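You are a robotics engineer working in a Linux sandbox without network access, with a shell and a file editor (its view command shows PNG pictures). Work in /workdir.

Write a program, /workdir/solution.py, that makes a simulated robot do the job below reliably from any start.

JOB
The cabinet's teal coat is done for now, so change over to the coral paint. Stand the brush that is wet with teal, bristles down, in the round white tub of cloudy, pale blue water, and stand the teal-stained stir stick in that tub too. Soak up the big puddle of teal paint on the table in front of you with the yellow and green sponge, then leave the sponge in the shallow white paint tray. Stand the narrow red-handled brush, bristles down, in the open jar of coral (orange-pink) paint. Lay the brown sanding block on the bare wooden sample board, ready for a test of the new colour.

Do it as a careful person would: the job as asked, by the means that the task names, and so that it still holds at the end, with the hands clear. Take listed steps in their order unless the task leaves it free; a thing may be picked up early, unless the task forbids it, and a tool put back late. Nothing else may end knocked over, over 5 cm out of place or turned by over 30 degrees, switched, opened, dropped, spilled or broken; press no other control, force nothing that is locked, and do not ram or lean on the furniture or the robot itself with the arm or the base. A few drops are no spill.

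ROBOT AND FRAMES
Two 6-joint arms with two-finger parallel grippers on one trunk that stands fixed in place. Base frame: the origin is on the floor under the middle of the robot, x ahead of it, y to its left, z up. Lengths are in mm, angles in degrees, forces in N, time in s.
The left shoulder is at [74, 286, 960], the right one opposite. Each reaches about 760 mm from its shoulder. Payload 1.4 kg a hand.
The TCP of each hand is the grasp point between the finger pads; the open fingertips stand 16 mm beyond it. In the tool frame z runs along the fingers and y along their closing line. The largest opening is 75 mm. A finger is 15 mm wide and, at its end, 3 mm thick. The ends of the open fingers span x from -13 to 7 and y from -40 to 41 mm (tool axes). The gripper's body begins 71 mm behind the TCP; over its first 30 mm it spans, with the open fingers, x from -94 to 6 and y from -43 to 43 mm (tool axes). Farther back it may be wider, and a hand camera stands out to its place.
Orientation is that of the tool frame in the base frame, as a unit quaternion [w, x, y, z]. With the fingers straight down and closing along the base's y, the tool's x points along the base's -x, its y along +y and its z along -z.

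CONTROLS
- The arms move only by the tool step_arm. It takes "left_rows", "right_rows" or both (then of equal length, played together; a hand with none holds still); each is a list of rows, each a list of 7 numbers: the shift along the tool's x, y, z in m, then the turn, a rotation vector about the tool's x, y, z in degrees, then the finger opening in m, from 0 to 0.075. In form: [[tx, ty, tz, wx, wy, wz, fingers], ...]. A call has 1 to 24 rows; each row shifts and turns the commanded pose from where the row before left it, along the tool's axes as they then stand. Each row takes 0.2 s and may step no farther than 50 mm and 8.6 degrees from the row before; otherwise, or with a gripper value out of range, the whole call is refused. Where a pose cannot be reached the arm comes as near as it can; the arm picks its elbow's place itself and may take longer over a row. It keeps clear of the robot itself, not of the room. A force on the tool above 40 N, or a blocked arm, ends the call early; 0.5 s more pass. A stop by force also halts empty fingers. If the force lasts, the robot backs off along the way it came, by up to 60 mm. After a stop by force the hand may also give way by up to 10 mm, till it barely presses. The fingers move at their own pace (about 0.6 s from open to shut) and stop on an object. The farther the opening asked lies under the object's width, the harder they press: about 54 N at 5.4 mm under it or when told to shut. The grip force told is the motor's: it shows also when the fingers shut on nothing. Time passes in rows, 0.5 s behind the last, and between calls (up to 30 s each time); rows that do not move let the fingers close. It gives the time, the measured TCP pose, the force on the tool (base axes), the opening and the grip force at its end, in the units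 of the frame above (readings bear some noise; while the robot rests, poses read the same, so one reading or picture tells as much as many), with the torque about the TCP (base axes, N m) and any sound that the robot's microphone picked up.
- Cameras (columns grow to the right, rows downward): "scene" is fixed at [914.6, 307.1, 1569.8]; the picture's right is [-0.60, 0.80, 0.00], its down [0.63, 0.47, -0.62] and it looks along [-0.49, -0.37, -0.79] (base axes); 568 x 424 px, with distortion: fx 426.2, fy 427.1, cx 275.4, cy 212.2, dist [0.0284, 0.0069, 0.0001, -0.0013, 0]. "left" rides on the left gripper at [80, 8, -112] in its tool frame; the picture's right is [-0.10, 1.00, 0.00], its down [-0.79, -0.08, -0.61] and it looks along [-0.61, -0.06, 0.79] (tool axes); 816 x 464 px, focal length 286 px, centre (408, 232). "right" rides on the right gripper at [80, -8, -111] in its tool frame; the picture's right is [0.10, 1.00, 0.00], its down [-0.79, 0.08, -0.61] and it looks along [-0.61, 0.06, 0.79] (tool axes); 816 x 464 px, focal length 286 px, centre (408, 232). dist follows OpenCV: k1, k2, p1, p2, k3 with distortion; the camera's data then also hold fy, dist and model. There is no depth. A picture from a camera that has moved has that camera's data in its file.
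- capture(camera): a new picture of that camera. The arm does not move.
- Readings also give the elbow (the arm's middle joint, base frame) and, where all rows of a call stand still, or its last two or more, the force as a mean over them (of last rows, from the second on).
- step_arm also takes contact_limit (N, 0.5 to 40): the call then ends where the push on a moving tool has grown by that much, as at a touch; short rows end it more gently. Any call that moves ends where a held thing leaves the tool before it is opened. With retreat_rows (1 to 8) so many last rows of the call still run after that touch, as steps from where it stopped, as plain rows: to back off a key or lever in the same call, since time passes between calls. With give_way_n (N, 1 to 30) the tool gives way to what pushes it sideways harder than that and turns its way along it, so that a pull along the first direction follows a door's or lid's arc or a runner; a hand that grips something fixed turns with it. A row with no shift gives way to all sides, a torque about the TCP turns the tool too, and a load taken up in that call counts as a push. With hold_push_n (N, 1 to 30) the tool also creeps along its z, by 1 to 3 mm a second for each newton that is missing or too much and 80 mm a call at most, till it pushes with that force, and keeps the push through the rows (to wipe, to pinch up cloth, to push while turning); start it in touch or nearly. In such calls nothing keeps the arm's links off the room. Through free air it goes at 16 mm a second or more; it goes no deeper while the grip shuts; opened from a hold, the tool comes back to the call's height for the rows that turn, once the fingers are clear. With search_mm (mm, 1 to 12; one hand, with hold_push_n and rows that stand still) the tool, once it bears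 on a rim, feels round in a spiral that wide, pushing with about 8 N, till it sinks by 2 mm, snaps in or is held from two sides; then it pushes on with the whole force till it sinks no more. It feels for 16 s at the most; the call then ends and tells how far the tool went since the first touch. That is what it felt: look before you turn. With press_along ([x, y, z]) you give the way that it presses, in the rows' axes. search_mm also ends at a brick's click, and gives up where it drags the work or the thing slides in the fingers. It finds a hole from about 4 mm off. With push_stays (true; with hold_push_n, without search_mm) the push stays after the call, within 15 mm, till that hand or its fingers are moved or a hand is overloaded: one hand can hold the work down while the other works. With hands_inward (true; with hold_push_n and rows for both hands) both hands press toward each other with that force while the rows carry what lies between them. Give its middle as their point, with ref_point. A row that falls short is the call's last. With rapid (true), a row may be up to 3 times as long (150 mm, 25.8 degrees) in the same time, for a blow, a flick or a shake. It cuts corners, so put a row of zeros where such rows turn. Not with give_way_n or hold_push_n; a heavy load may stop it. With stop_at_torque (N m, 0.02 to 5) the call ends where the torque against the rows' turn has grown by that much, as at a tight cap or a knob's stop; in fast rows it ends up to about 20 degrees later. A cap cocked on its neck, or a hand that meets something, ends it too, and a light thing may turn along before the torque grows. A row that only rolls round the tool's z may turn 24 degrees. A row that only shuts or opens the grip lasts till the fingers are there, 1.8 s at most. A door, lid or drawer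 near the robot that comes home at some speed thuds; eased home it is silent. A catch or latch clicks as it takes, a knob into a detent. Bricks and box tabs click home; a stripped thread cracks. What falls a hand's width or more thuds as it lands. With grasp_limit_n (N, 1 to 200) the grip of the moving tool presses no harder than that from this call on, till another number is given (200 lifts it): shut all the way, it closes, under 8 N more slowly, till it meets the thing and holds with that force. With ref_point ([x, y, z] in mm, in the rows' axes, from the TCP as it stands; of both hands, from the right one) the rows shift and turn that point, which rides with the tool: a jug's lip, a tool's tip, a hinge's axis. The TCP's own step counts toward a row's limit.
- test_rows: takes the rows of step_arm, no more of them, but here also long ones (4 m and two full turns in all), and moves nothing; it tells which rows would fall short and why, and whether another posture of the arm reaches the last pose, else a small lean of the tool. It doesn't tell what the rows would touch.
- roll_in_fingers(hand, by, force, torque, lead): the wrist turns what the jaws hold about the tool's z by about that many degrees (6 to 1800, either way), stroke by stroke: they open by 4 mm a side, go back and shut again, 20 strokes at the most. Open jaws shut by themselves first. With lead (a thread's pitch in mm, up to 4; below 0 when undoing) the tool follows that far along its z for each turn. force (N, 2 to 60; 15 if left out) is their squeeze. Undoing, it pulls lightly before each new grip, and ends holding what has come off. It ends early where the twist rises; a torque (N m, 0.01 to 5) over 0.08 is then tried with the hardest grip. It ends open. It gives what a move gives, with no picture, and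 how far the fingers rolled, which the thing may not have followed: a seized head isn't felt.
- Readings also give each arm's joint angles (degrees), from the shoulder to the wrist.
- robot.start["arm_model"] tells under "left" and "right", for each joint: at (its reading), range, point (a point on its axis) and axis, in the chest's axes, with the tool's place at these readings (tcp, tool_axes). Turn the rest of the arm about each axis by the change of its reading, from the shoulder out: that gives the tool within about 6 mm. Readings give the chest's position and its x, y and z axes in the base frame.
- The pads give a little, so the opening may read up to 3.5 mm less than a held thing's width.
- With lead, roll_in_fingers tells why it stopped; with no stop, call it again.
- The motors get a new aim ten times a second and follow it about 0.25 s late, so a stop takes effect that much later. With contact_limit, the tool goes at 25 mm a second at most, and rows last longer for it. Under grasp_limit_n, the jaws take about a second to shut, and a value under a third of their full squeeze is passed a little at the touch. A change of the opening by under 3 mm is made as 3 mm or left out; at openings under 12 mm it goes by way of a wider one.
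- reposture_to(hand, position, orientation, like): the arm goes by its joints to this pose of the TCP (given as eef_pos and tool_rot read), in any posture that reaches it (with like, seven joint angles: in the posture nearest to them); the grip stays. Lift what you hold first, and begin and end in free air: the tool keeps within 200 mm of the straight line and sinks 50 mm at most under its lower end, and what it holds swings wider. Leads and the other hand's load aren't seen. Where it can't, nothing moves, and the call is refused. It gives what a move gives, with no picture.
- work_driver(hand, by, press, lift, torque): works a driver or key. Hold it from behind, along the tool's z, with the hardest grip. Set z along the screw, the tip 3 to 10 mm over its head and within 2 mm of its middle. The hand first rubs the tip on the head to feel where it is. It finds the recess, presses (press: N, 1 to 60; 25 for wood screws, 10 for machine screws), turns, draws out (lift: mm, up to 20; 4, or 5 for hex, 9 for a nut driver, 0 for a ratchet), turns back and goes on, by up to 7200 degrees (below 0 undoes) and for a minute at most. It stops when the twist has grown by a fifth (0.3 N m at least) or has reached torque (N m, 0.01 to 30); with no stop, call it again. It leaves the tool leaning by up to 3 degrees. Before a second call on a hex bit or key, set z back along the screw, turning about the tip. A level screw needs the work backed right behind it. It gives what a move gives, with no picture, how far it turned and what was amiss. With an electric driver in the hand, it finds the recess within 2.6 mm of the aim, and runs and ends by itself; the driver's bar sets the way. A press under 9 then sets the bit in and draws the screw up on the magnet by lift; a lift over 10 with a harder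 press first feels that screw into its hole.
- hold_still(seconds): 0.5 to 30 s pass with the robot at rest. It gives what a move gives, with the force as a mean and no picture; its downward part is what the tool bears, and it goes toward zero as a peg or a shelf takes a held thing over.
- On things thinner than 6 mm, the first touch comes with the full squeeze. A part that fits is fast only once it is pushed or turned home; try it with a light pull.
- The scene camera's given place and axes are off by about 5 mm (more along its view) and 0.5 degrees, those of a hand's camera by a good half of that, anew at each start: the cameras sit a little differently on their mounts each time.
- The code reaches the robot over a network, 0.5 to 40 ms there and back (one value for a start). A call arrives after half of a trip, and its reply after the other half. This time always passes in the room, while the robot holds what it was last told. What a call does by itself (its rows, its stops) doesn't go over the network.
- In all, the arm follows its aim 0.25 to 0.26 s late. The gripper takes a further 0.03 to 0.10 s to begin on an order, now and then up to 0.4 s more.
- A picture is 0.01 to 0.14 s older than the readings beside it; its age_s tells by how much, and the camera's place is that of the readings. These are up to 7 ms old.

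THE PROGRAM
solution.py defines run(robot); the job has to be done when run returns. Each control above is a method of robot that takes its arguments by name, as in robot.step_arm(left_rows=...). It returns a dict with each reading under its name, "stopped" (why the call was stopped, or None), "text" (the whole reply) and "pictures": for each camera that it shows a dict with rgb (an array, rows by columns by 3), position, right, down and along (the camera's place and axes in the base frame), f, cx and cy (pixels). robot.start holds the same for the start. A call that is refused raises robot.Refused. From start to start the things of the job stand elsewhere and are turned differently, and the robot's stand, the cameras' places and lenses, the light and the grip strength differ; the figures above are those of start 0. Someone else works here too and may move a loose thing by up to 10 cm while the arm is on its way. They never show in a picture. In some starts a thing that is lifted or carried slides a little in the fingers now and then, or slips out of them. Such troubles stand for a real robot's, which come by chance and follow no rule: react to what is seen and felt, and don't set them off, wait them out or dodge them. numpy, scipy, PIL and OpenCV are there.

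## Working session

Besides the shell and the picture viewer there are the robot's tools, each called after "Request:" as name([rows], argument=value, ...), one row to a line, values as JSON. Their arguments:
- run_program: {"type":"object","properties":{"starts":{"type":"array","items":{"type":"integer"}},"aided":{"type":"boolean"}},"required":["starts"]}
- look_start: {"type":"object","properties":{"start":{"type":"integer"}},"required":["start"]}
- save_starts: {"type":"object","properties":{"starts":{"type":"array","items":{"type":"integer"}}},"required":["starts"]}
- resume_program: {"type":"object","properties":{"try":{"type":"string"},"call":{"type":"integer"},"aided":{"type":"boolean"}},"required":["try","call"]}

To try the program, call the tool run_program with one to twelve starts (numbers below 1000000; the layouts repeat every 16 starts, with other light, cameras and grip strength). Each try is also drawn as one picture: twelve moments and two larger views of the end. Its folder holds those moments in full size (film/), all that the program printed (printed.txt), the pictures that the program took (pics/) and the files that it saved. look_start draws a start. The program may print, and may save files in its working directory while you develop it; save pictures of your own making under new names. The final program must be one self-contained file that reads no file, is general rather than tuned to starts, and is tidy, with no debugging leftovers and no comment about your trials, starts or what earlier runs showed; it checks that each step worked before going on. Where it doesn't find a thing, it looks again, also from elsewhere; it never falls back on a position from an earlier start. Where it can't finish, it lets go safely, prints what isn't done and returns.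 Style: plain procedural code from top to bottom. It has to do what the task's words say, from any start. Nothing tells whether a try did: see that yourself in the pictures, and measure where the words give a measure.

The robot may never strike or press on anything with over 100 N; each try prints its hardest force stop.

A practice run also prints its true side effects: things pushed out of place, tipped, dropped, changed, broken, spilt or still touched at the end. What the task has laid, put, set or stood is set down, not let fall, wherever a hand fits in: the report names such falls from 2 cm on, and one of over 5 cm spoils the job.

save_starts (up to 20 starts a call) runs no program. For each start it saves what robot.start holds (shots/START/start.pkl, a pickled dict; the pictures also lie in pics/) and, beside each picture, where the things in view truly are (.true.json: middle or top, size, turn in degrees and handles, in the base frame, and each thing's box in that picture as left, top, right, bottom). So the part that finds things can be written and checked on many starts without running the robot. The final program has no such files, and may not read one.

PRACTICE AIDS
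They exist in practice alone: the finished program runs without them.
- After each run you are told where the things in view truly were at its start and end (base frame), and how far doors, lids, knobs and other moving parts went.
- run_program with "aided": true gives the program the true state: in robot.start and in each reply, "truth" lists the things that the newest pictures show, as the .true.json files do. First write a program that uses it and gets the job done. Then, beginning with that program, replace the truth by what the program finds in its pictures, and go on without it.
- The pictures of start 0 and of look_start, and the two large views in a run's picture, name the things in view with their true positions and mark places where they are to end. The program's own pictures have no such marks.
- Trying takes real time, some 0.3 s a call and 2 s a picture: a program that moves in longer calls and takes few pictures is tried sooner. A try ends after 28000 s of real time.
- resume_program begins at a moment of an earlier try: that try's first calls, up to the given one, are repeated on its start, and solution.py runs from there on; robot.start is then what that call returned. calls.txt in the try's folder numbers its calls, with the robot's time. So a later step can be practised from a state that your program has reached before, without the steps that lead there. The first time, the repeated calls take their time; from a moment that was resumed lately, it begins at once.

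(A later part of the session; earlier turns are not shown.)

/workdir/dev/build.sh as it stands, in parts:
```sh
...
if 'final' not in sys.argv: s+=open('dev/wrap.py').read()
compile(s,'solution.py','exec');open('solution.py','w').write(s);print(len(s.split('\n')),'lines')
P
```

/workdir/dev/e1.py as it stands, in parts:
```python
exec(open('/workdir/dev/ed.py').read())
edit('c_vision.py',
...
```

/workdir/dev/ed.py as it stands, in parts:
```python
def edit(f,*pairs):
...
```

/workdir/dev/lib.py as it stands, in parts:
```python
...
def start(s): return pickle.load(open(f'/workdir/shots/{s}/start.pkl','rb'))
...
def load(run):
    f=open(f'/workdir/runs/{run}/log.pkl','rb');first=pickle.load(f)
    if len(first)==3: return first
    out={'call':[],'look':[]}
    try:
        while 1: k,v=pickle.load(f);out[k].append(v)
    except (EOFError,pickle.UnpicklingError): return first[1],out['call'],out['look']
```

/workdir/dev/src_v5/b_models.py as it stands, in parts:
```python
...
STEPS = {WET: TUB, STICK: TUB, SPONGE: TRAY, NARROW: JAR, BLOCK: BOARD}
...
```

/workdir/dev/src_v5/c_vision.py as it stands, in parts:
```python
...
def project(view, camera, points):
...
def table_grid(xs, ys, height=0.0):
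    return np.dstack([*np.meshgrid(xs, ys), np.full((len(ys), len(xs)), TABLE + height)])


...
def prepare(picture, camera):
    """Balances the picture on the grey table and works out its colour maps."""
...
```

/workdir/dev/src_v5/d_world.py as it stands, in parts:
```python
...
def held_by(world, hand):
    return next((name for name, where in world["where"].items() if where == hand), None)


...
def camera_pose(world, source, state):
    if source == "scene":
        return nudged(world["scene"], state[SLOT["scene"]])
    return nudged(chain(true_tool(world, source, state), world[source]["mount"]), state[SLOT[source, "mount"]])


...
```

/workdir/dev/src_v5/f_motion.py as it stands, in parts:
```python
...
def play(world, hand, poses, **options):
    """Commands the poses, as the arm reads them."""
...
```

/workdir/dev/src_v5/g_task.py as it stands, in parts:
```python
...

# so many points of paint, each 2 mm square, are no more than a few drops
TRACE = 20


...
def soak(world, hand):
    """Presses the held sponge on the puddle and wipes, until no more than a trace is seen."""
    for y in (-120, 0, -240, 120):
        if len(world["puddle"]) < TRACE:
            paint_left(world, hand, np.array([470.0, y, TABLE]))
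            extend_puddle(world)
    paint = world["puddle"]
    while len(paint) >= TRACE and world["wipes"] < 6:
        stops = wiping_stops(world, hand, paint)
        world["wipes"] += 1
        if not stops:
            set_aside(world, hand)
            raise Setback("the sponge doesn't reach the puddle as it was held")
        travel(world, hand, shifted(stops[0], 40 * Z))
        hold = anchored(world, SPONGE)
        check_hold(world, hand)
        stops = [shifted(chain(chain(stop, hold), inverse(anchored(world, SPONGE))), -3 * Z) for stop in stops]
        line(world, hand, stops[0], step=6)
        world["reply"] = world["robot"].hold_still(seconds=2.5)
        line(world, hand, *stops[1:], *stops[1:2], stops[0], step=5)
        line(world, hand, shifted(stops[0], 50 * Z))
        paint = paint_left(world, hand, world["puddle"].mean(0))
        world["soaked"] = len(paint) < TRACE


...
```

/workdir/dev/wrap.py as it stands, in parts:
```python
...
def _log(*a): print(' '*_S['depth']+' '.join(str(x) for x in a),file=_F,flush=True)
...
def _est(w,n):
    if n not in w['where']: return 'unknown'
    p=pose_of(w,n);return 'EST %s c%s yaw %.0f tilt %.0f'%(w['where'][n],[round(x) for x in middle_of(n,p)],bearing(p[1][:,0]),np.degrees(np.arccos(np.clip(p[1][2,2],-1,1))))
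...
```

Request:
run_program(starts=[96,97,99,101,102,108,110,98,100,103], aided=true)

```text
start 96: the program ran to its end; ended at 381 s after 218 calls; force stops 0; side effects: none; picture: runs/016_start96/film.png
truly, at the start (base frame, mm): wet paint brush middle [330.0, -281.0, 727.0], turned -84.0 degrees; brush water tub middle [549.0, -131.0, 770.0], turned 1.0 degrees; used stir stick middle [430.0, -330.0, 722.0], turned -90.0 degrees; wax sponge middle [512.0, -274.0, 736.0]; white paint tray middle [620.0, -290.0, 730.0], turned -90.0 degrees; sanding block middle [427.0, 129.0, 735.0], turned 79.0 degrees; bare sample board middle [669.0, 210.0, 727.0], turned -68.0 degrees; narrow paint brush middle [356.0, 166.0, 725.0], turned -89.0 degrees; coral paint jar middle [406.0, -32.0, 754.0], turned -94.0 degrees
truly, at the end (base frame, mm): wet paint brush middle [583.0, -111.0, 815.0], turned -151.0 degrees; brush water tub middle [549.0, -131.0, 770.0], turned 1.0 degrees; used stir stick middle [585.0, -162.0, 813.0], turned 139.0 degrees; wax sponge middle [617.0, -290.0, 740.0]; white paint tray middle [620.0, -290.0, 730.0], turned -90.0 degrees; sanding block middle [672.0, 209.0, 749.0], turned 142.0 degrees; bare sample board middle [669.0, 210.0, 727.0], turned -68.0 degrees; narrow paint brush middle [404.0, -80.0, 811.0], turned 88.0 degrees; coral paint jar middle [406.0, -32.0, 754.0], turned -94.0 degrees; open wax tin middle [625.0, -455.0, 735.0], turned -90.0 degrees; coral paint jar lid middle [400.0, 700.0, 727.0], turned -90.0 degrees; flat screwdriver middle [820.0, -310.0, 735.0], turned -5.0 degrees; hair dryer middle [868.0, -133.0, 743.0], turned 92.0 degrees
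truly, parts that move: hair dryer switch slides from 0 (shut) to 26 (open) mm: -0 at the start, -0 to -0 on the way, -0 at the end; mirror door turns from 0 (shut) to 120 (open) degrees: 0 at the start, 0 to 0 on the way, 0 at the end

start 97: the program ran to its end; ended at 442 s after 255 calls; force stops 0; side effects: none; picture: runs/016_start97/film.png
truly, at the start (base frame, mm): wet paint brush middle [400.0, -238.0, 727.0], turned -90.0 degrees; brush water tub middle [653.0, -48.0, 770.0], turned 176.0 degrees; used stir stick middle [480.0, -280.0, 722.0], turned -90.0 degrees; wax sponge middle [540.0, -230.0, 736.0]; white paint tray middle [668.0, -255.0, 730.0], turned 89.0 degrees; sanding block middle [499.0, 249.0, 735.0], turned -90.0 degrees; bare sample board middle [676.0, 150.0, 727.0], turned 178.0 degrees; narrow paint brush middle [428.0, 311.0, 725.0], turned -97.0 degrees; coral paint jar middle [495.0, 65.0, 754.0], turned -30.0 degrees
truly, at the end (base frame, mm): wet paint brush middle [697.0, -58.0, 821.0], turned 166.0 degrees; brush water tub middle [653.0, -48.0, 770.0], turned 176.0 degrees; used stir stick middle [651.0, -92.0, 810.0], turned 77.0 degrees; wax sponge middle [665.0, -254.0, 740.0]; white paint tray middle [668.0, -255.0, 730.0], turned 89.0 degrees; sanding block middle [676.0, 152.0, 749.0], turned -2.0 degrees; bare sample board middle [676.0, 150.0, 727.0], turned 178.0 degrees; narrow paint brush middle [508.0, 17.0, 811.0], turned 106.0 degrees; coral paint jar middle [495.0, 65.0, 754.0], turned -30.0 degrees; coral paint jar lid middle [450.0, 750.0, 727.0], turned -90.0 degrees
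truly, parts that move: hair dryer switch slides from 0 (shut) to 26 (open) mm: -0 at the start, -0 to -0 on the way, -0 at the end

start 99: the program ran to its end; ended at 365 s after 210 calls; force stops 0; side effects: none; picture: runs/016_start99/film.png
truly, at the start (base frame, mm): wet paint brush middle [400.0, -238.0, 727.0], turned -90.0 degrees; brush water tub middle [645.0, -77.0, 770.0], turned -88.0 degrees; used stir stick middle [468.0, -278.0, 722.0], turned 84.0 degrees; wax sponge middle [530.0, -232.0, 736.0]; white paint tray middle [670.0, -240.0, 730.0], turned -90.0 degrees; sanding block middle [469.0, 227.0, 735.0], turned 92.0 degrees; bare sample board middle [631.0, 260.0, 727.0], turned 177.0 degrees; narrow paint brush middle [400.0, 259.0, 725.0], turned -84.0 degrees; coral paint jar middle [666.0, 94.0, 754.0], turned -61.0 degrees
truly, at the end (base frame, mm): wet paint brush middle [686.0, -95.0, 820.0], turned 156.0 degrees; brush water tub middle [645.0, -77.0, 770.0], turned -88.0 degrees; used stir stick middle [638.0, -122.0, 810.0], turned 75.0 degrees; wax sponge middle [673.0, -239.0, 740.0]; white paint tray middle [670.0, -240.0, 730.0], turned -90.0 degrees; sanding block middle [631.0, 261.0, 749.0], turned 177.0 degrees; bare sample board middle [631.0, 260.0, 727.0], turned 177.0 degrees; narrow paint brush middle [669.0, 47.0, 811.0], turned 94.0 degrees; coral paint jar middle [666.0, 94.0, 754.0], turned -61.0 degrees; coral paint jar lid middle [450.0, 750.0, 727.0], turned -90.0 degrees
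truly, parts that move: hair dryer switch slides from 0 (shut) to 26 (open) mm: -0 at the start, -0 to -0 on the way, -0 at the end

start 101: the program ran to its end; ended at 400 s after 226 calls; force stops 0; side effects: none; picture: runs/016_start101/film.png
truly, at the start (base frame, mm): wet paint brush middle [450.0, -238.0, 727.0], turned -90.0 degrees; brush water tub middle [660.0, -100.0, 770.0], turned -90.0 degrees; used stir stick middle [521.0, -309.0, 722.0], turned -104.0 degrees; wax sponge middle [611.0, -307.0, 736.0]; white paint tray middle [734.0, -263.0, 730.0], turned 94.0 degrees; sanding block middle [547.0, 149.0, 735.0], turned 0.0 degrees; bare sample board middle [760.0, 204.0, 727.0], turned 0.0 degrees; narrow paint brush middle [419.0, 173.0, 725.0], turned -105.0 degrees; coral paint jar middle [669.0, 24.0, 754.0], turned -177.0 degrees
truly, at the end (base frame, mm): wet paint brush middle [700.0, -119.0, 820.0], turned 155.0 degrees; brush water tub middle [660.0, -100.0, 770.0], turned -90.0 degrees; used stir stick middle [627.0, -137.0, 817.0], turned 45.0 degrees; wax sponge middle [737.0, -263.0, 740.0]; white paint tray middle [735.0, -263.0, 730.0], turned 94.0 degrees; sanding block middle [731.0, 215.0, 749.0], turned 0.0 degrees; bare sample board middle [760.0, 204.0, 727.0], turned 0.0 degrees; narrow paint brush middle [685.0, -25.0, 812.0], turned 108.0 degrees; coral paint jar middle [669.0, 24.0, 754.0], turned -177.0 degrees
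truly, parts that move: hair dryer switch slides from 0 (shut) to 26 (open) mm: -0 at the start, -0 to -0 on the way, -0 at the end
Setback: the red brush needs another grasp

start 102: the program ran to its end; ended at 382 s after 222 calls; force stops 0; side effects: none; picture: runs/016_start102/film.png
truly, at the start (base frame, mm): wet paint brush middle [397.0, -176.0, 727.0], turned -87.0 degrees; brush water tub middle [685.0, -37.0, 770.0], turned -102.0 degrees; used stir stick middle [456.0, -331.0, 722.0], turned -85.0 degrees; wax sponge middle [538.0, -199.0, 736.0]; white paint tray middle [670.0, -190.0, 730.0], turned -90.0 degrees; sanding block middle [489.0, 298.0, 735.0], turned -65.0 degrees; bare sample board middle [670.0, 324.0, 727.0], turned 38.0 degrees; narrow paint brush middle [411.0, 349.0, 725.0], turned -89.0 degrees; coral paint jar middle [486.0, 84.0, 754.0], turned 160.0 degrees
truly, at the end (base frame, mm): wet paint brush middle [681.0, 8.0, 820.0], turned -86.0 degrees; brush water tub middle [685.0, -37.0, 770.0], turned -102.0 degrees; used stir stick middle [640.0, -35.0, 811.0], turned 12.0 degrees; wax sponge middle [672.0, -188.0, 740.0]; white paint tray middle [670.0, -190.0, 730.0], turned -90.0 degrees; sanding block middle [670.0, 323.0, 749.0], turned 28.0 degrees; bare sample board middle [670.0, 324.0, 727.0], turned 38.0 degrees; narrow paint brush middle [500.0, 38.0, 811.0], turned 107.0 degrees; coral paint jar middle [486.0, 84.0, 754.0], turned 160.0 degrees
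truly, parts that move: hair dryer switch slides from 0 (shut) to 26 (open) mm: -0 at the start, -0 to -0 on the way, -0 at the end; mirror door turns from 0 (shut) to 120 (open) degrees: 0 at the start, 0 to 0 on the way, 0 at the end
Setback: the teal brush needs another grasp

start 108: the program ran to its end; ended at 417 s after 239 calls; force stops 0; side effects: none; picture: runs/016_start108/film.png
truly, at the start (base frame, mm): wet paint brush middle [350.0, -238.0, 727.0], turned -90.0 degrees; brush water tub middle [630.0, -107.0, 770.0], turned -86.0 degrees; used stir stick middle [417.0, -319.0, 722.0], turned -76.0 degrees; wax sponge middle [510.0, -260.0, 736.0]; white paint tray middle [628.0, -248.0, 730.0], turned -2.0 degrees; sanding block middle [448.0, 232.0, 735.0], turned 76.0 degrees; bare sample board middle [642.0, 214.0, 727.0], turned 53.0 degrees; narrow paint brush middle [327.0, 134.0, 725.0], turned -105.0 degrees; coral paint jar middle [454.0, 55.0, 754.0], turned -124.0 degrees
truly, at the end (base frame, mm): wet paint brush middle [643.0, -66.0, 820.0], turned -109.0 degrees; brush water tub middle [630.0, -107.0, 770.0], turned -86.0 degrees; used stir stick middle [588.0, -88.0, 812.0], turned -11.0 degrees; wax sponge middle [627.0, -247.0, 740.0]; white paint tray middle [628.0, -248.0, 730.0], turned -2.0 degrees; sanding block middle [645.0, 214.0, 749.0], turned -137.0 degrees; bare sample board middle [642.0, 214.0, 727.0], turned 53.0 degrees; narrow paint brush middle [453.0, 7.0, 811.0], turned 89.0 degrees; coral paint jar middle [454.0, 55.0, 754.0], turned -124.0 degrees; open wax tin middle [625.0, -405.0, 735.0], turned -90.0 degrees; hair dryer middle [868.0, -83.0, 743.0], turned 92.0 degrees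; flat screwdriver middle [820.0, -260.0, 735.0], turned -5.0 degrees; hair dryer switch middle [895.0, -126.0, 764.0], slid to -0.0 (shut 0.0, open 26.0); cream paint jar lid middle [820.0, 90.0, 804.0], turned -80.0 degrees; coral paint jar lid middle [400.0, 750.0, 727.0], turned -90.0 degrees; cream paint jar middle [820.0, 90.0, 764.0], turned -80.0 degrees
truly, parts that move: hair dryer switch slides from 0 (shut) to 26 (open) mm: -0 at the start, -0 to -0 on the way, -0 at the end

start 110: the program ran to its end; ended at 455 s after 266 calls; force stops 0; side effects: none; picture: runs/016_start110/film.png
truly, at the start (base frame, mm): wet paint brush middle [418.0, -225.0, 727.0], turned -107.0 degrees; brush water tub middle [721.0, -40.0, 770.0], turned 73.0 degrees; used stir stick middle [501.0, -328.0, 722.0], turned -92.0 degrees; wax sponge middle [560.0, -260.0, 736.0]; white paint tray middle [670.0, -240.0, 730.0], turned -90.0 degrees; sanding block middle [507.0, 221.0, 735.0], turned -84.0 degrees; bare sample board middle [708.0, 262.0, 727.0], turned -140.0 degrees; narrow paint brush middle [411.0, 214.0, 725.0], turned 105.0 degrees; coral paint jar middle [585.0, -54.0, 754.0], turned -109.0 degrees
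truly, at the end (base frame, mm): wet paint brush middle [736.0, -82.0, 824.0], turned 103.0 degrees; brush water tub middle [721.0, -40.0, 770.0], turned 73.0 degrees; used stir stick middle [684.0, -64.0, 809.0], turned 34.0 degrees; wax sponge middle [675.0, -241.0, 740.0]; white paint tray middle [672.0, -241.0, 730.0], turned -90.0 degrees; sanding block middle [698.0, 254.0, 749.0], turned 21.0 degrees; bare sample board middle [708.0, 262.0, 727.0], turned -140.0 degrees; narrow paint brush middle [583.0, -108.0, 814.0], turned 88.0 degrees; coral paint jar middle [585.0, -54.0, 754.0], turned -109.0 degrees; coral paint jar lid middle [450.0, 750.0, 727.0], turned -90.0 degrees
truly, parts that move: hair dryer switch slides from 0 (shut) to 26 (open) mm: -0 at the start, -0 to -0 on the way, -0 at the end; mirror door turns from 0 (shut) to 120 (open) degrees: 0 at the start, 0 to 0 on the way, 0 at the end
Setback: the teal brush slipped out of the fingers

start 98: the program ran to its end; ended at 385 s after 217 calls; force stops 0; side effects: none; picture: runs/016_start98/film.png
truly, at the start (base frame, mm): wet paint brush middle [450.0, -238.0, 727.0], turned -90.0 degrees; brush water tub middle [680.0, -22.0, 770.0], turned 70.0 degrees; used stir stick middle [511.0, -337.0, 722.0], turned 81.0 degrees; wax sponge middle [594.0, -224.0, 736.0]; white paint tray middle [731.0, -267.0, 730.0], turned -86.0 degrees; sanding block middle [559.0, 344.0, 735.0], turned -102.0 degrees; bare sample board middle [770.0, 189.0, 727.0], turned 108.0 degrees; narrow paint brush middle [509.0, 155.0, 725.0], turned 174.0 degrees; coral paint jar middle [515.0, 24.0, 754.0], turned -129.0 degrees
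truly, at the end (base frame, mm): wet paint brush middle [716.0, -48.0, 820.0], turned 144.0 degrees; brush water tub middle [680.0, -22.0, 770.0], turned 70.0 degrees; used stir stick middle [647.0, -50.0, 808.0], turned 8.0 degrees; wax sponge middle [732.0, -266.0, 740.0]; white paint tray middle [732.0, -267.0, 730.0], turned -86.0 degrees; sanding block middle [764.0, 216.0, 749.0], turned -174.0 degrees; bare sample board middle [770.0, 189.0, 727.0], turned 108.0 degrees; narrow paint brush middle [521.0, -25.0, 811.0], turned 97.0 degrees; coral paint jar middle [515.0, 24.0, 754.0], turned -129.0 degrees
truly, parts that move: hair dryer switch slides from 0 (shut) to 26 (open) mm: -0 at the start, -0 to -0 on the way, -0 at the end

start 100: the program ran to its end; ended at 372 s after 215 calls; force stops 0; side effects: none; picture: runs/016_start100/film.png
truly, at the start (base frame, mm): wet paint brush middle [400.0, -188.0, 727.0], turned -90.0 degrees; brush water tub middle [688.0, 48.0, 770.0], turned -134.0 degrees; used stir stick middle [480.0, -230.0, 722.0], turned -90.0 degrees; wax sponge middle [536.0, -188.0, 736.0]; white paint tray middle [678.0, -175.0, 730.0], turned 90.0 degrees; sanding block middle [517.0, 263.0, 735.0], turned -94.0 degrees; bare sample board middle [690.0, 315.0, 727.0], turned -24.0 degrees; narrow paint brush middle [416.0, 209.0, 725.0], turned -93.0 degrees; coral paint jar middle [535.0, 92.0, 754.0], turned 78.0 degrees
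truly, at the end (base frame, mm): wet paint brush middle [709.0, 8.0, 824.0], turned 120.0 degrees; brush water tub middle [688.0, 48.0, 770.0], turned -134.0 degrees; used stir stick middle [658.0, 11.0, 814.0], turned 50.0 degrees; wax sponge middle [681.0, -173.0, 740.0]; white paint tray middle [679.0, -175.0, 730.0], turned 90.0 degrees; sanding block middle [692.0, 313.0, 749.0], turned -13.0 degrees; bare sample board middle [690.0, 315.0, 727.0], turned -24.0 degrees; narrow paint brush middle [561.0, 50.0, 810.0], turned 121.0 degrees; coral paint jar middle [535.0, 92.0, 754.0], turned 78.0 degrees
truly, parts that move: hair dryer switch slides from 0 (shut) to 26 (open) mm: -0 at the start, -0 to -0 on the way, -0 at the end; mirror door turns from 0 (shut) to 120 (open) degrees: 0 at the start, 0 to 0 on the way, 0 at the end

start 103: the program ran to its end; ended at 354 s after 209 calls; force stops 0; side effects: none; picture: runs/016_start103/film.png
truly, at the start (base frame, mm): wet paint brush middle [382.0, -255.0, 727.0], turned -72.0 degrees; brush water tub middle [640.0, -91.0, 770.0], turned 168.0 degrees; used stir stick middle [470.0, -422.0, 722.0], turned 12.0 degrees; wax sponge middle [520.0, -273.0, 736.0]; white paint tray middle [670.0, -240.0, 730.0], turned -90.0 degrees; sanding block middle [490.0, 137.0, 735.0], turned -79.0 degrees; bare sample board middle [667.0, 283.0, 727.0], turned -26.0 degrees; narrow paint brush middle [432.0, 256.0, 725.0], turned -169.0 degrees; coral paint jar middle [734.0, 54.0, 754.0], turned -42.0 degrees
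truly, at the end (base frame, mm): wet paint brush middle [680.0, -106.0, 818.0], turned 158.0 degrees; brush water tub middle [640.0, -91.0, 770.0], turned 168.0 degrees; used stir stick middle [639.0, -133.0, 807.0], turned 53.0 degrees; wax sponge middle [672.0, -254.0, 740.0]; white paint tray middle [671.0, -240.0, 730.0], turned -90.0 degrees; sanding block middle [672.0, 285.0, 749.0], turned -26.0 degrees; bare sample board middle [667.0, 283.0, 727.0], turned -26.0 degrees; narrow paint brush middle [724.0, 6.0, 812.0], turned 77.0 degrees; coral paint jar middle [734.0, 54.0, 754.0], turned -41.0 degrees; coral paint jar lid middle [450.0, 750.0, 727.0], turned -90.0 degrees
truly, parts that move: hair dryer switch slides from 0 (shut) to 26 (open) mm: -0 at the start, -0 to -0 on the way, -0 at the end; mirror door turns from 0 (shut) to 120 (open) degrees: 0 at the start, 0 to 0 on the way, 0 at the end
```

```bash
cd /workdir; for d in runs/016_*; do echo "== $d"; grep -E '!!|^END|Traceback' $d/log.txt | cut -c1-190; done
```

```text
== runs/016_start100
  #113 t213 paint_left right !!LEFT 0 of 2950
END calls 215 real 1144 cpu 82 MB 214
== runs/016_start101
  #119 t227 paint_left right !!LEFT 0 of 1675
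   !!MOVED call 146 red brush [419.0, 173.0, 725.0] -> [449.0, 116.0, 725.0]
  !!SETBACK #147 take the red brush needs another grasp
END calls 226 real 1171 cpu 93 MB 217
== runs/016_start102
   !!MOVED call 11 teal brush [397.0, -176.0, 727.0] -> [379.0, -91.0, 727.0]
  !!SETBACK #12 take the teal brush needs another grasp
  #119 t227 paint_left right !!LEFT 11 of 2817
END calls 222 real 1129 cpu 92 MB 220
== runs/016_start103
     !!SLIDE 0.58 [0.1 6.4 2.1]
      !!SLIDE 0.62 [-1.  12.5  5.6]
  #113 t202 paint_left right !!LEFT 0 of 3041
     !!SLIDE 0.74 [-0.3  2.8 -0.7]
   !!MOVED call 160 red brush [714.0, 13.0, 814.0] -> [724.0, 6.0, 812.0]
END calls 209 real 1111 cpu 82 MB 223
== runs/016_start108
  #117 t212 paint_left right !!LEFT 24 of 3127
  #127 t235 paint_left right !!LEFT 0 of 3127
END calls 239 real 1249 cpu 95 MB 217
== runs/016_start110
   !!STOP call 19 stopped in row 5 (right hand): the held thing left the tool; the commanded pose is now the measured one
   !!SETBACK #19 line the teal brush slipped out of the fingers
  #163 t293 paint_left right !!LEFT 9 of 2085
END calls 266 real 1349 cpu 111 MB 217
== runs/016_start96
  #110 t208 paint_left right !!LEFT 17 of 1034
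END calls 218 real 1205 cpu 89 MB 214
== runs/016_start97
  #148 t265 paint_left right !!LEFT 0 of 3029
     !!SLIDE 0.37 [3.1 5.6 2.1]
END calls 255 real 1354 cpu 105 MB 224
== runs/016_start98
     !!SLIDE 0.40 [ 1.6  0.9 -0.7]
      !!SLIDE 0.37 [ 0.1  0.6 -4.1]
  #114 t213 paint_left right !!LEFT 14 of 3020
     !!SLIDE 0.40 [ 0.1  1.9 -2.4]
     !!SLIDE 0.35 [-0.3  1.6 -2.5]
END calls 217 real 1163 cpu 97 MB 219
== runs/016_start99
      !!SLIDE 0.65 [0.4 8.5 2.9]
  #108 t203 paint_left right !!LEFT 0 of 3142
     !!SLIDE 0.74 [ 0.2  3.1 -1. ]
END calls 210 real 1176 cpu 84 MB 216
```

View /workdir/runs/016_start110/film.png

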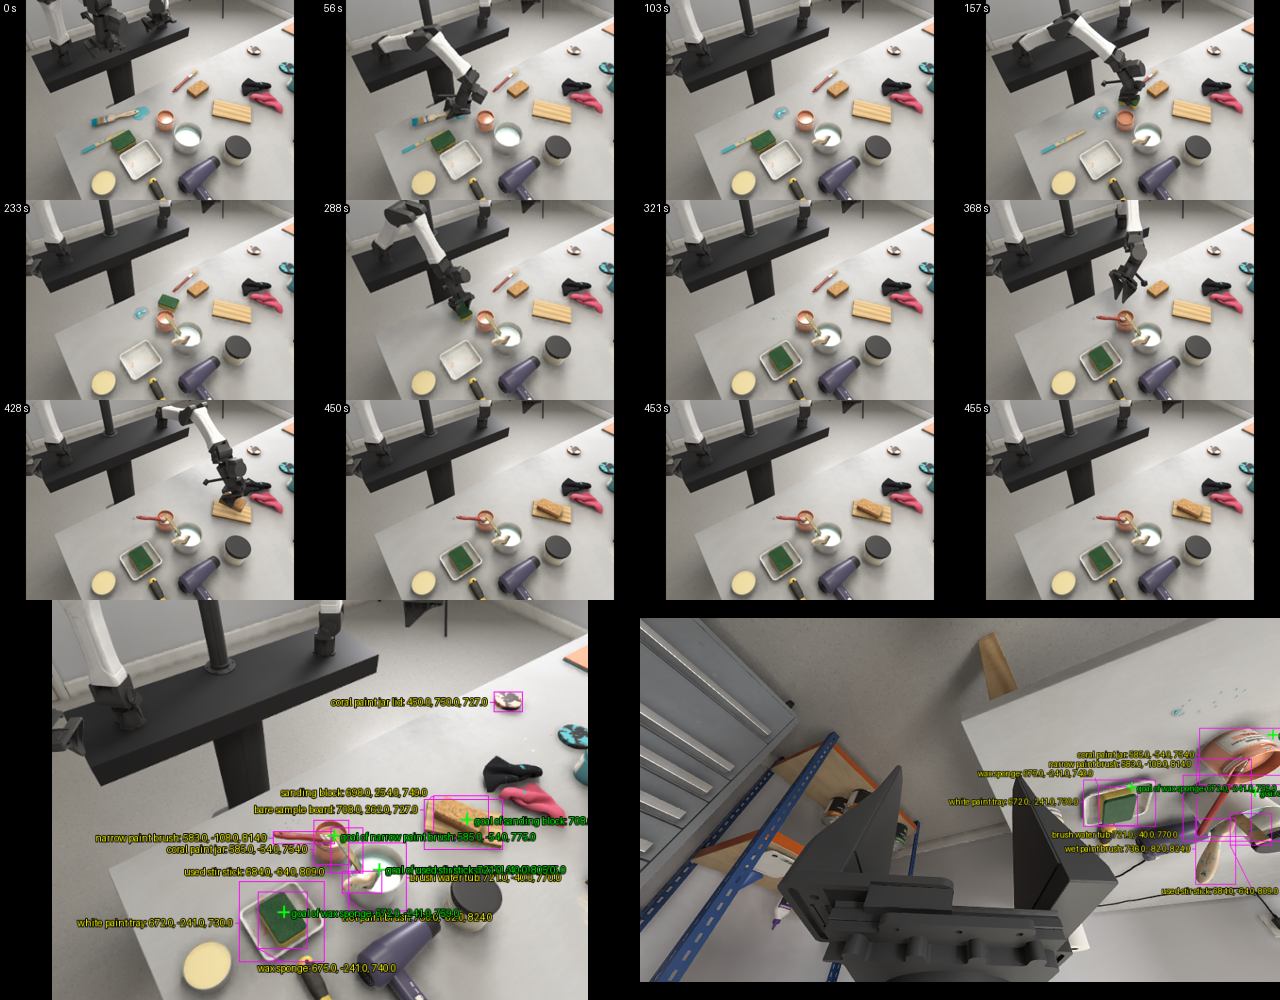

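```bash
cd /workdir; ls runs/016_start96 runs/016_start96/film; ls runs/016_start96/pics | head -8; cat dev/lib.py; cat runs/016_start96/printed.txt | head
```

```text
runs/016_start96:
calls.txt
film
film.png
log.pkl
log.txt
pics
printed.txt
solution.py

runs/016_start96/film:
00_0s.png
01_42s.png
02_78s.png
03_106s.png
04_144s.png
05_209s.png
06_261s.png
07_303s.png
08_338s.png
09_360s.png
10_371s.png
11_381s.png
000_left.json
000_left.png
000_right.json
000_right.png
000_scene.json
000_scene.png
004_left.json
004_left.png
import pickle,json,time,sys,glob,os
for f in sorted(glob.glob('/workdir/src/*.py')): exec(compile(open(f).read(),f,'exec'))
np.set_printoptions(precision=1,suppress=True,linewidth=170)
TN={'wet paint brush':WET,'used stir stick':STICK,'wax sponge':SPONGE,'narrow paint brush':NARROW,'sanding block':BLOCK,'brush water tub':TUB,'white paint tray':TRAY,'coral paint jar':JAR,'bare sample board':BOARD}
def tplace(t):
    if 'yaw' in t: return np.array([*t['centre'][:2],t['yaw']])
    c=np.array(t['corners'])[:,:2];e=[c[1]-c[0]+c[2]-c[3],c[2]-c[1]+c[3]-c[0]];e=max(e,key=np.linalg.norm)
    return np.array([*c.mean(0),bearing(e)])
def tdict(things): return {TN[t['name']]:tplace(t) for t in things if t['name'] in TN}
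def truth(s):
    th={}
    for c in ('scene','right','left'): th.update(tdict(json.load(open(f'/workdir/shots/{s}/pics/000_{c}.true.json'))['things']))
    return th
def start(s): return pickle.load(open(f'/workdir/shots/{s}/start.pkl','rb'))
def perr(n,a,b):
    d=a-b;r=YAW_RANGE[n];d[2]=0 if r==1 else (d[2]+r/2)%r-r/2;return d
def place_of(p): return np.array([p[0][0],p[0][1],bearing(p[1][:,0])])
def draw(pic,view,camera,poses,sc=2,names=None):
    im=cv2.resize(pic['rgb'][:,:,::-1],None,fx=sc,fy=sc,interpolation=cv2.INTER_CUBIC)
    for n in names or poses:
        P,ac,ed,found,vis=find_edges(view,camera,n,poses,3);u=project(view,camera,carry(poses[n],P));off=np.abs(ed-(u*ac).sum(1))
        for v,f,s,o in zip(u,found,vis,off): cv2.circle(im,tuple(((v+.5)*sc-.5).round().astype(int).tolist()),1,(0,200,0) if f and o<1.5 else (0,0,255) if s else (255,0,0),-1)
    return im
class Rb: pass
def fake(s):
    rb=Rb();rb.start=start(s);return rb

def load(run):
    f=open(f'/workdir/runs/{run}/log.pkl','rb');first=pickle.load(f)
    if len(first)==3: return first
    out={'call':[],'look':[]}
    try:
        while 1: k,v=pickle.load(f);out[k].append(v)
    except (EOFError,pickle.UnpicklingError): return first[1],out['call'],out['look']
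```

```bash
cd /workdir; cat > dev/t_left.py <<'E'
exec(open('/workdir/dev/lib.py').read())
rows=[]
for run in sys.argv[1:]:
    st,calls,looks=load(run)
    tiles=[]
    # first look from right camera after parking, and the hand look in paint_left, last right look
    L=[l for l in looks if l['src']=='right' and not l['start']]
    txt=open(f'/workdir/runs/{run}/log.txt').read()
    import re
    n=int(re.findall(r'#(\d+) t\d+ paint_left',txt)[-1])
    pick=[L[0],[l for l in looks if l['n']<=n and l['src']!='scene'][-1],L[-1]]
    pud=pick[1]['before']['puddle'].mean(0)
    for l in pick:
        w=dict(l['before']);w.update(l['after']);w['reply']=l['reply']
        pic=calls[l['n']-1][2]['pictures'][l['src']]
        cam=camera_pose(w,l['src'],w['mean']);view=prepare(pic,cam)
        g=table_grid(pud[0]+np.arange(100,-100,-.7),pud[1]+np.arange(140,-140,-.7)).transpose(1,0,2)
        tiles.append(cv2.remap(pic['rgb'],project(view,cam,g).astype(np.float32),None,cv2.INTER_CUBIC))
    rows.append(np.hstack(tiles))
cv2.imwrite('/workdir/dev/v.png',np.vstack(rows)[:,:,::-1])
E
export OMP_NUM_THREADS=1; python dev/t_left.py 016_start96 016_start98 016_start102 016_start110
```

```text
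(no output)
```

View /workdir/dev/v.png

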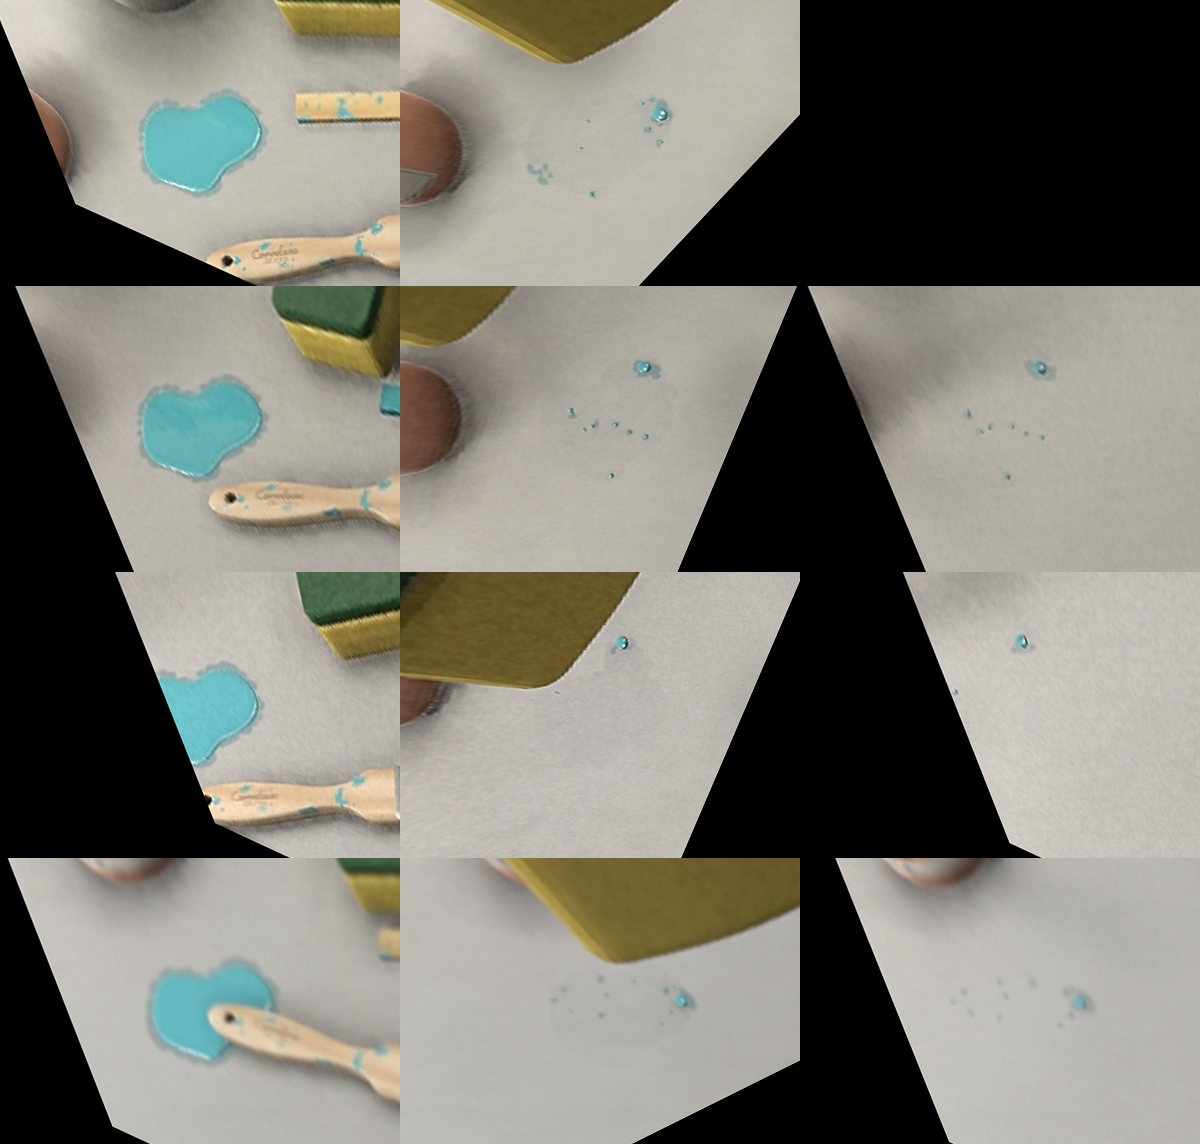

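```bash
cd /workdir; cat dev/ed.py; cat > /tmp/e.py <<'E'
exec(open('/workdir/dev/ed.py').read())
edit('src/g_task.py',
('''# so many points of paint, each 2 mm square, are no more than a few drops
TRACE = 20
''','''# so many points of paint, each 2 mm square, are no more than a few drops, and so many are one drop
TRACE, DROP = 20, 5
'''),
('''    while len(paint) >= TRACE and world["wipes"] < 6:
''','''    while len(paint) >= (DROP if world["wipes"] < 2 else TRACE) and world["wipes"] < 6:
'''))
E
python /tmp/e.py
cat > dev/drop.py <<'E'


# ---- practice: own drops, to try the recovery
_follow=follow;_D={'done':set()}
def follow(w,hand,path,rest):
    n=held_by(w,hand)
    if 'rng' not in _D:
        _D['rng']=np.random.default_rng(int(w['robot'].start['pictures']['scene']['rgb'].sum())%100000)
        _D['mode']={x:_D['rng'].choice(['lift','lift','carry','none']) for x in STEPS};_log('!!MODES',_D['mode'])
    if n and n not in _D['done']:
        caller=_sys._getframe(1).f_code.co_name;m=_D['mode'][n]
        if m=='lift' and caller=='line' or m=='carry' and caller=='travel':
            k=int(len(path)*(_D['rng'].uniform(.55,1) if m=='lift' else _D['rng'].uniform(.1,.45)))
            _follow(w,hand,path[:max(k,1)],0);_D['done'].add(n)
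            _log('!!DROP',n,m,_est(w,n))
            w['robot'].step_arm(**{hand+'_rows':[[0,0,0,0,0,0,.075]]*3+[[0,0,0,0,0,0,0.]]*3})
            play(w,hand,[w[hand]['aim']]*2)
            _log('!!STILL HELD')
            return
    return _follow(w,hand,path,rest)
E
sed -i "s|^compile(s|if 'drop' in sys.argv: s+=open('dev/drop.py').read()\ncompile(s|" dev/build.sh; dev/build.sh drop
```

```text
def edit(f,*pairs):
    s=open('/workdir/src/'+f).read()
    for a,b in pairs:
        if isinstance(a,tuple):
            i=s.index(a[0]);j=s.index(a[1],i) if a[1] else len(s);s=s[:i]+b+s[j:]
        else:
            assert a in s,(f,a);s=s.replace(a,b)
    open('/workdir/src/'+f,'w').write(s)
1835 linesTraceback (most recent call last):
  File "/tmp/e.py", line 2, in <module>
    edit('src/g_task.py',
    ~~~~^^^^^^^^^^^^^^^^^
    ('''# so many points of paint, each 2 mm square, are no more than a few drops
    ^^^^^^^^^^^^^^^^^^^^^^^^^^^^^^^^^^^^^^^^^^^^^^^^^^^^^^^^^^^^^^^^^^^^^^^^^^^^^
    ...<5 lines>...
    ''','''    while len(paint) >= (DROP if world["wipes"] < 2 else TRACE) and world["wipes"] < 6:
    ^^^^^^^^^^^^^^^^^^^^^^^^^^^^^^^^^^^^^^^^^^^^^^^^^^^^^^^^^^^^^^^^^^^^^^^^^^^^^^^^^^^^^^^^^^^^^^
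    '''))
    ^^^^^
  File "<string>", line 2, in edit
FileNotFoundError: [Errno 2] No such file or directory: '/workdir/src/src/g_task.py'
```

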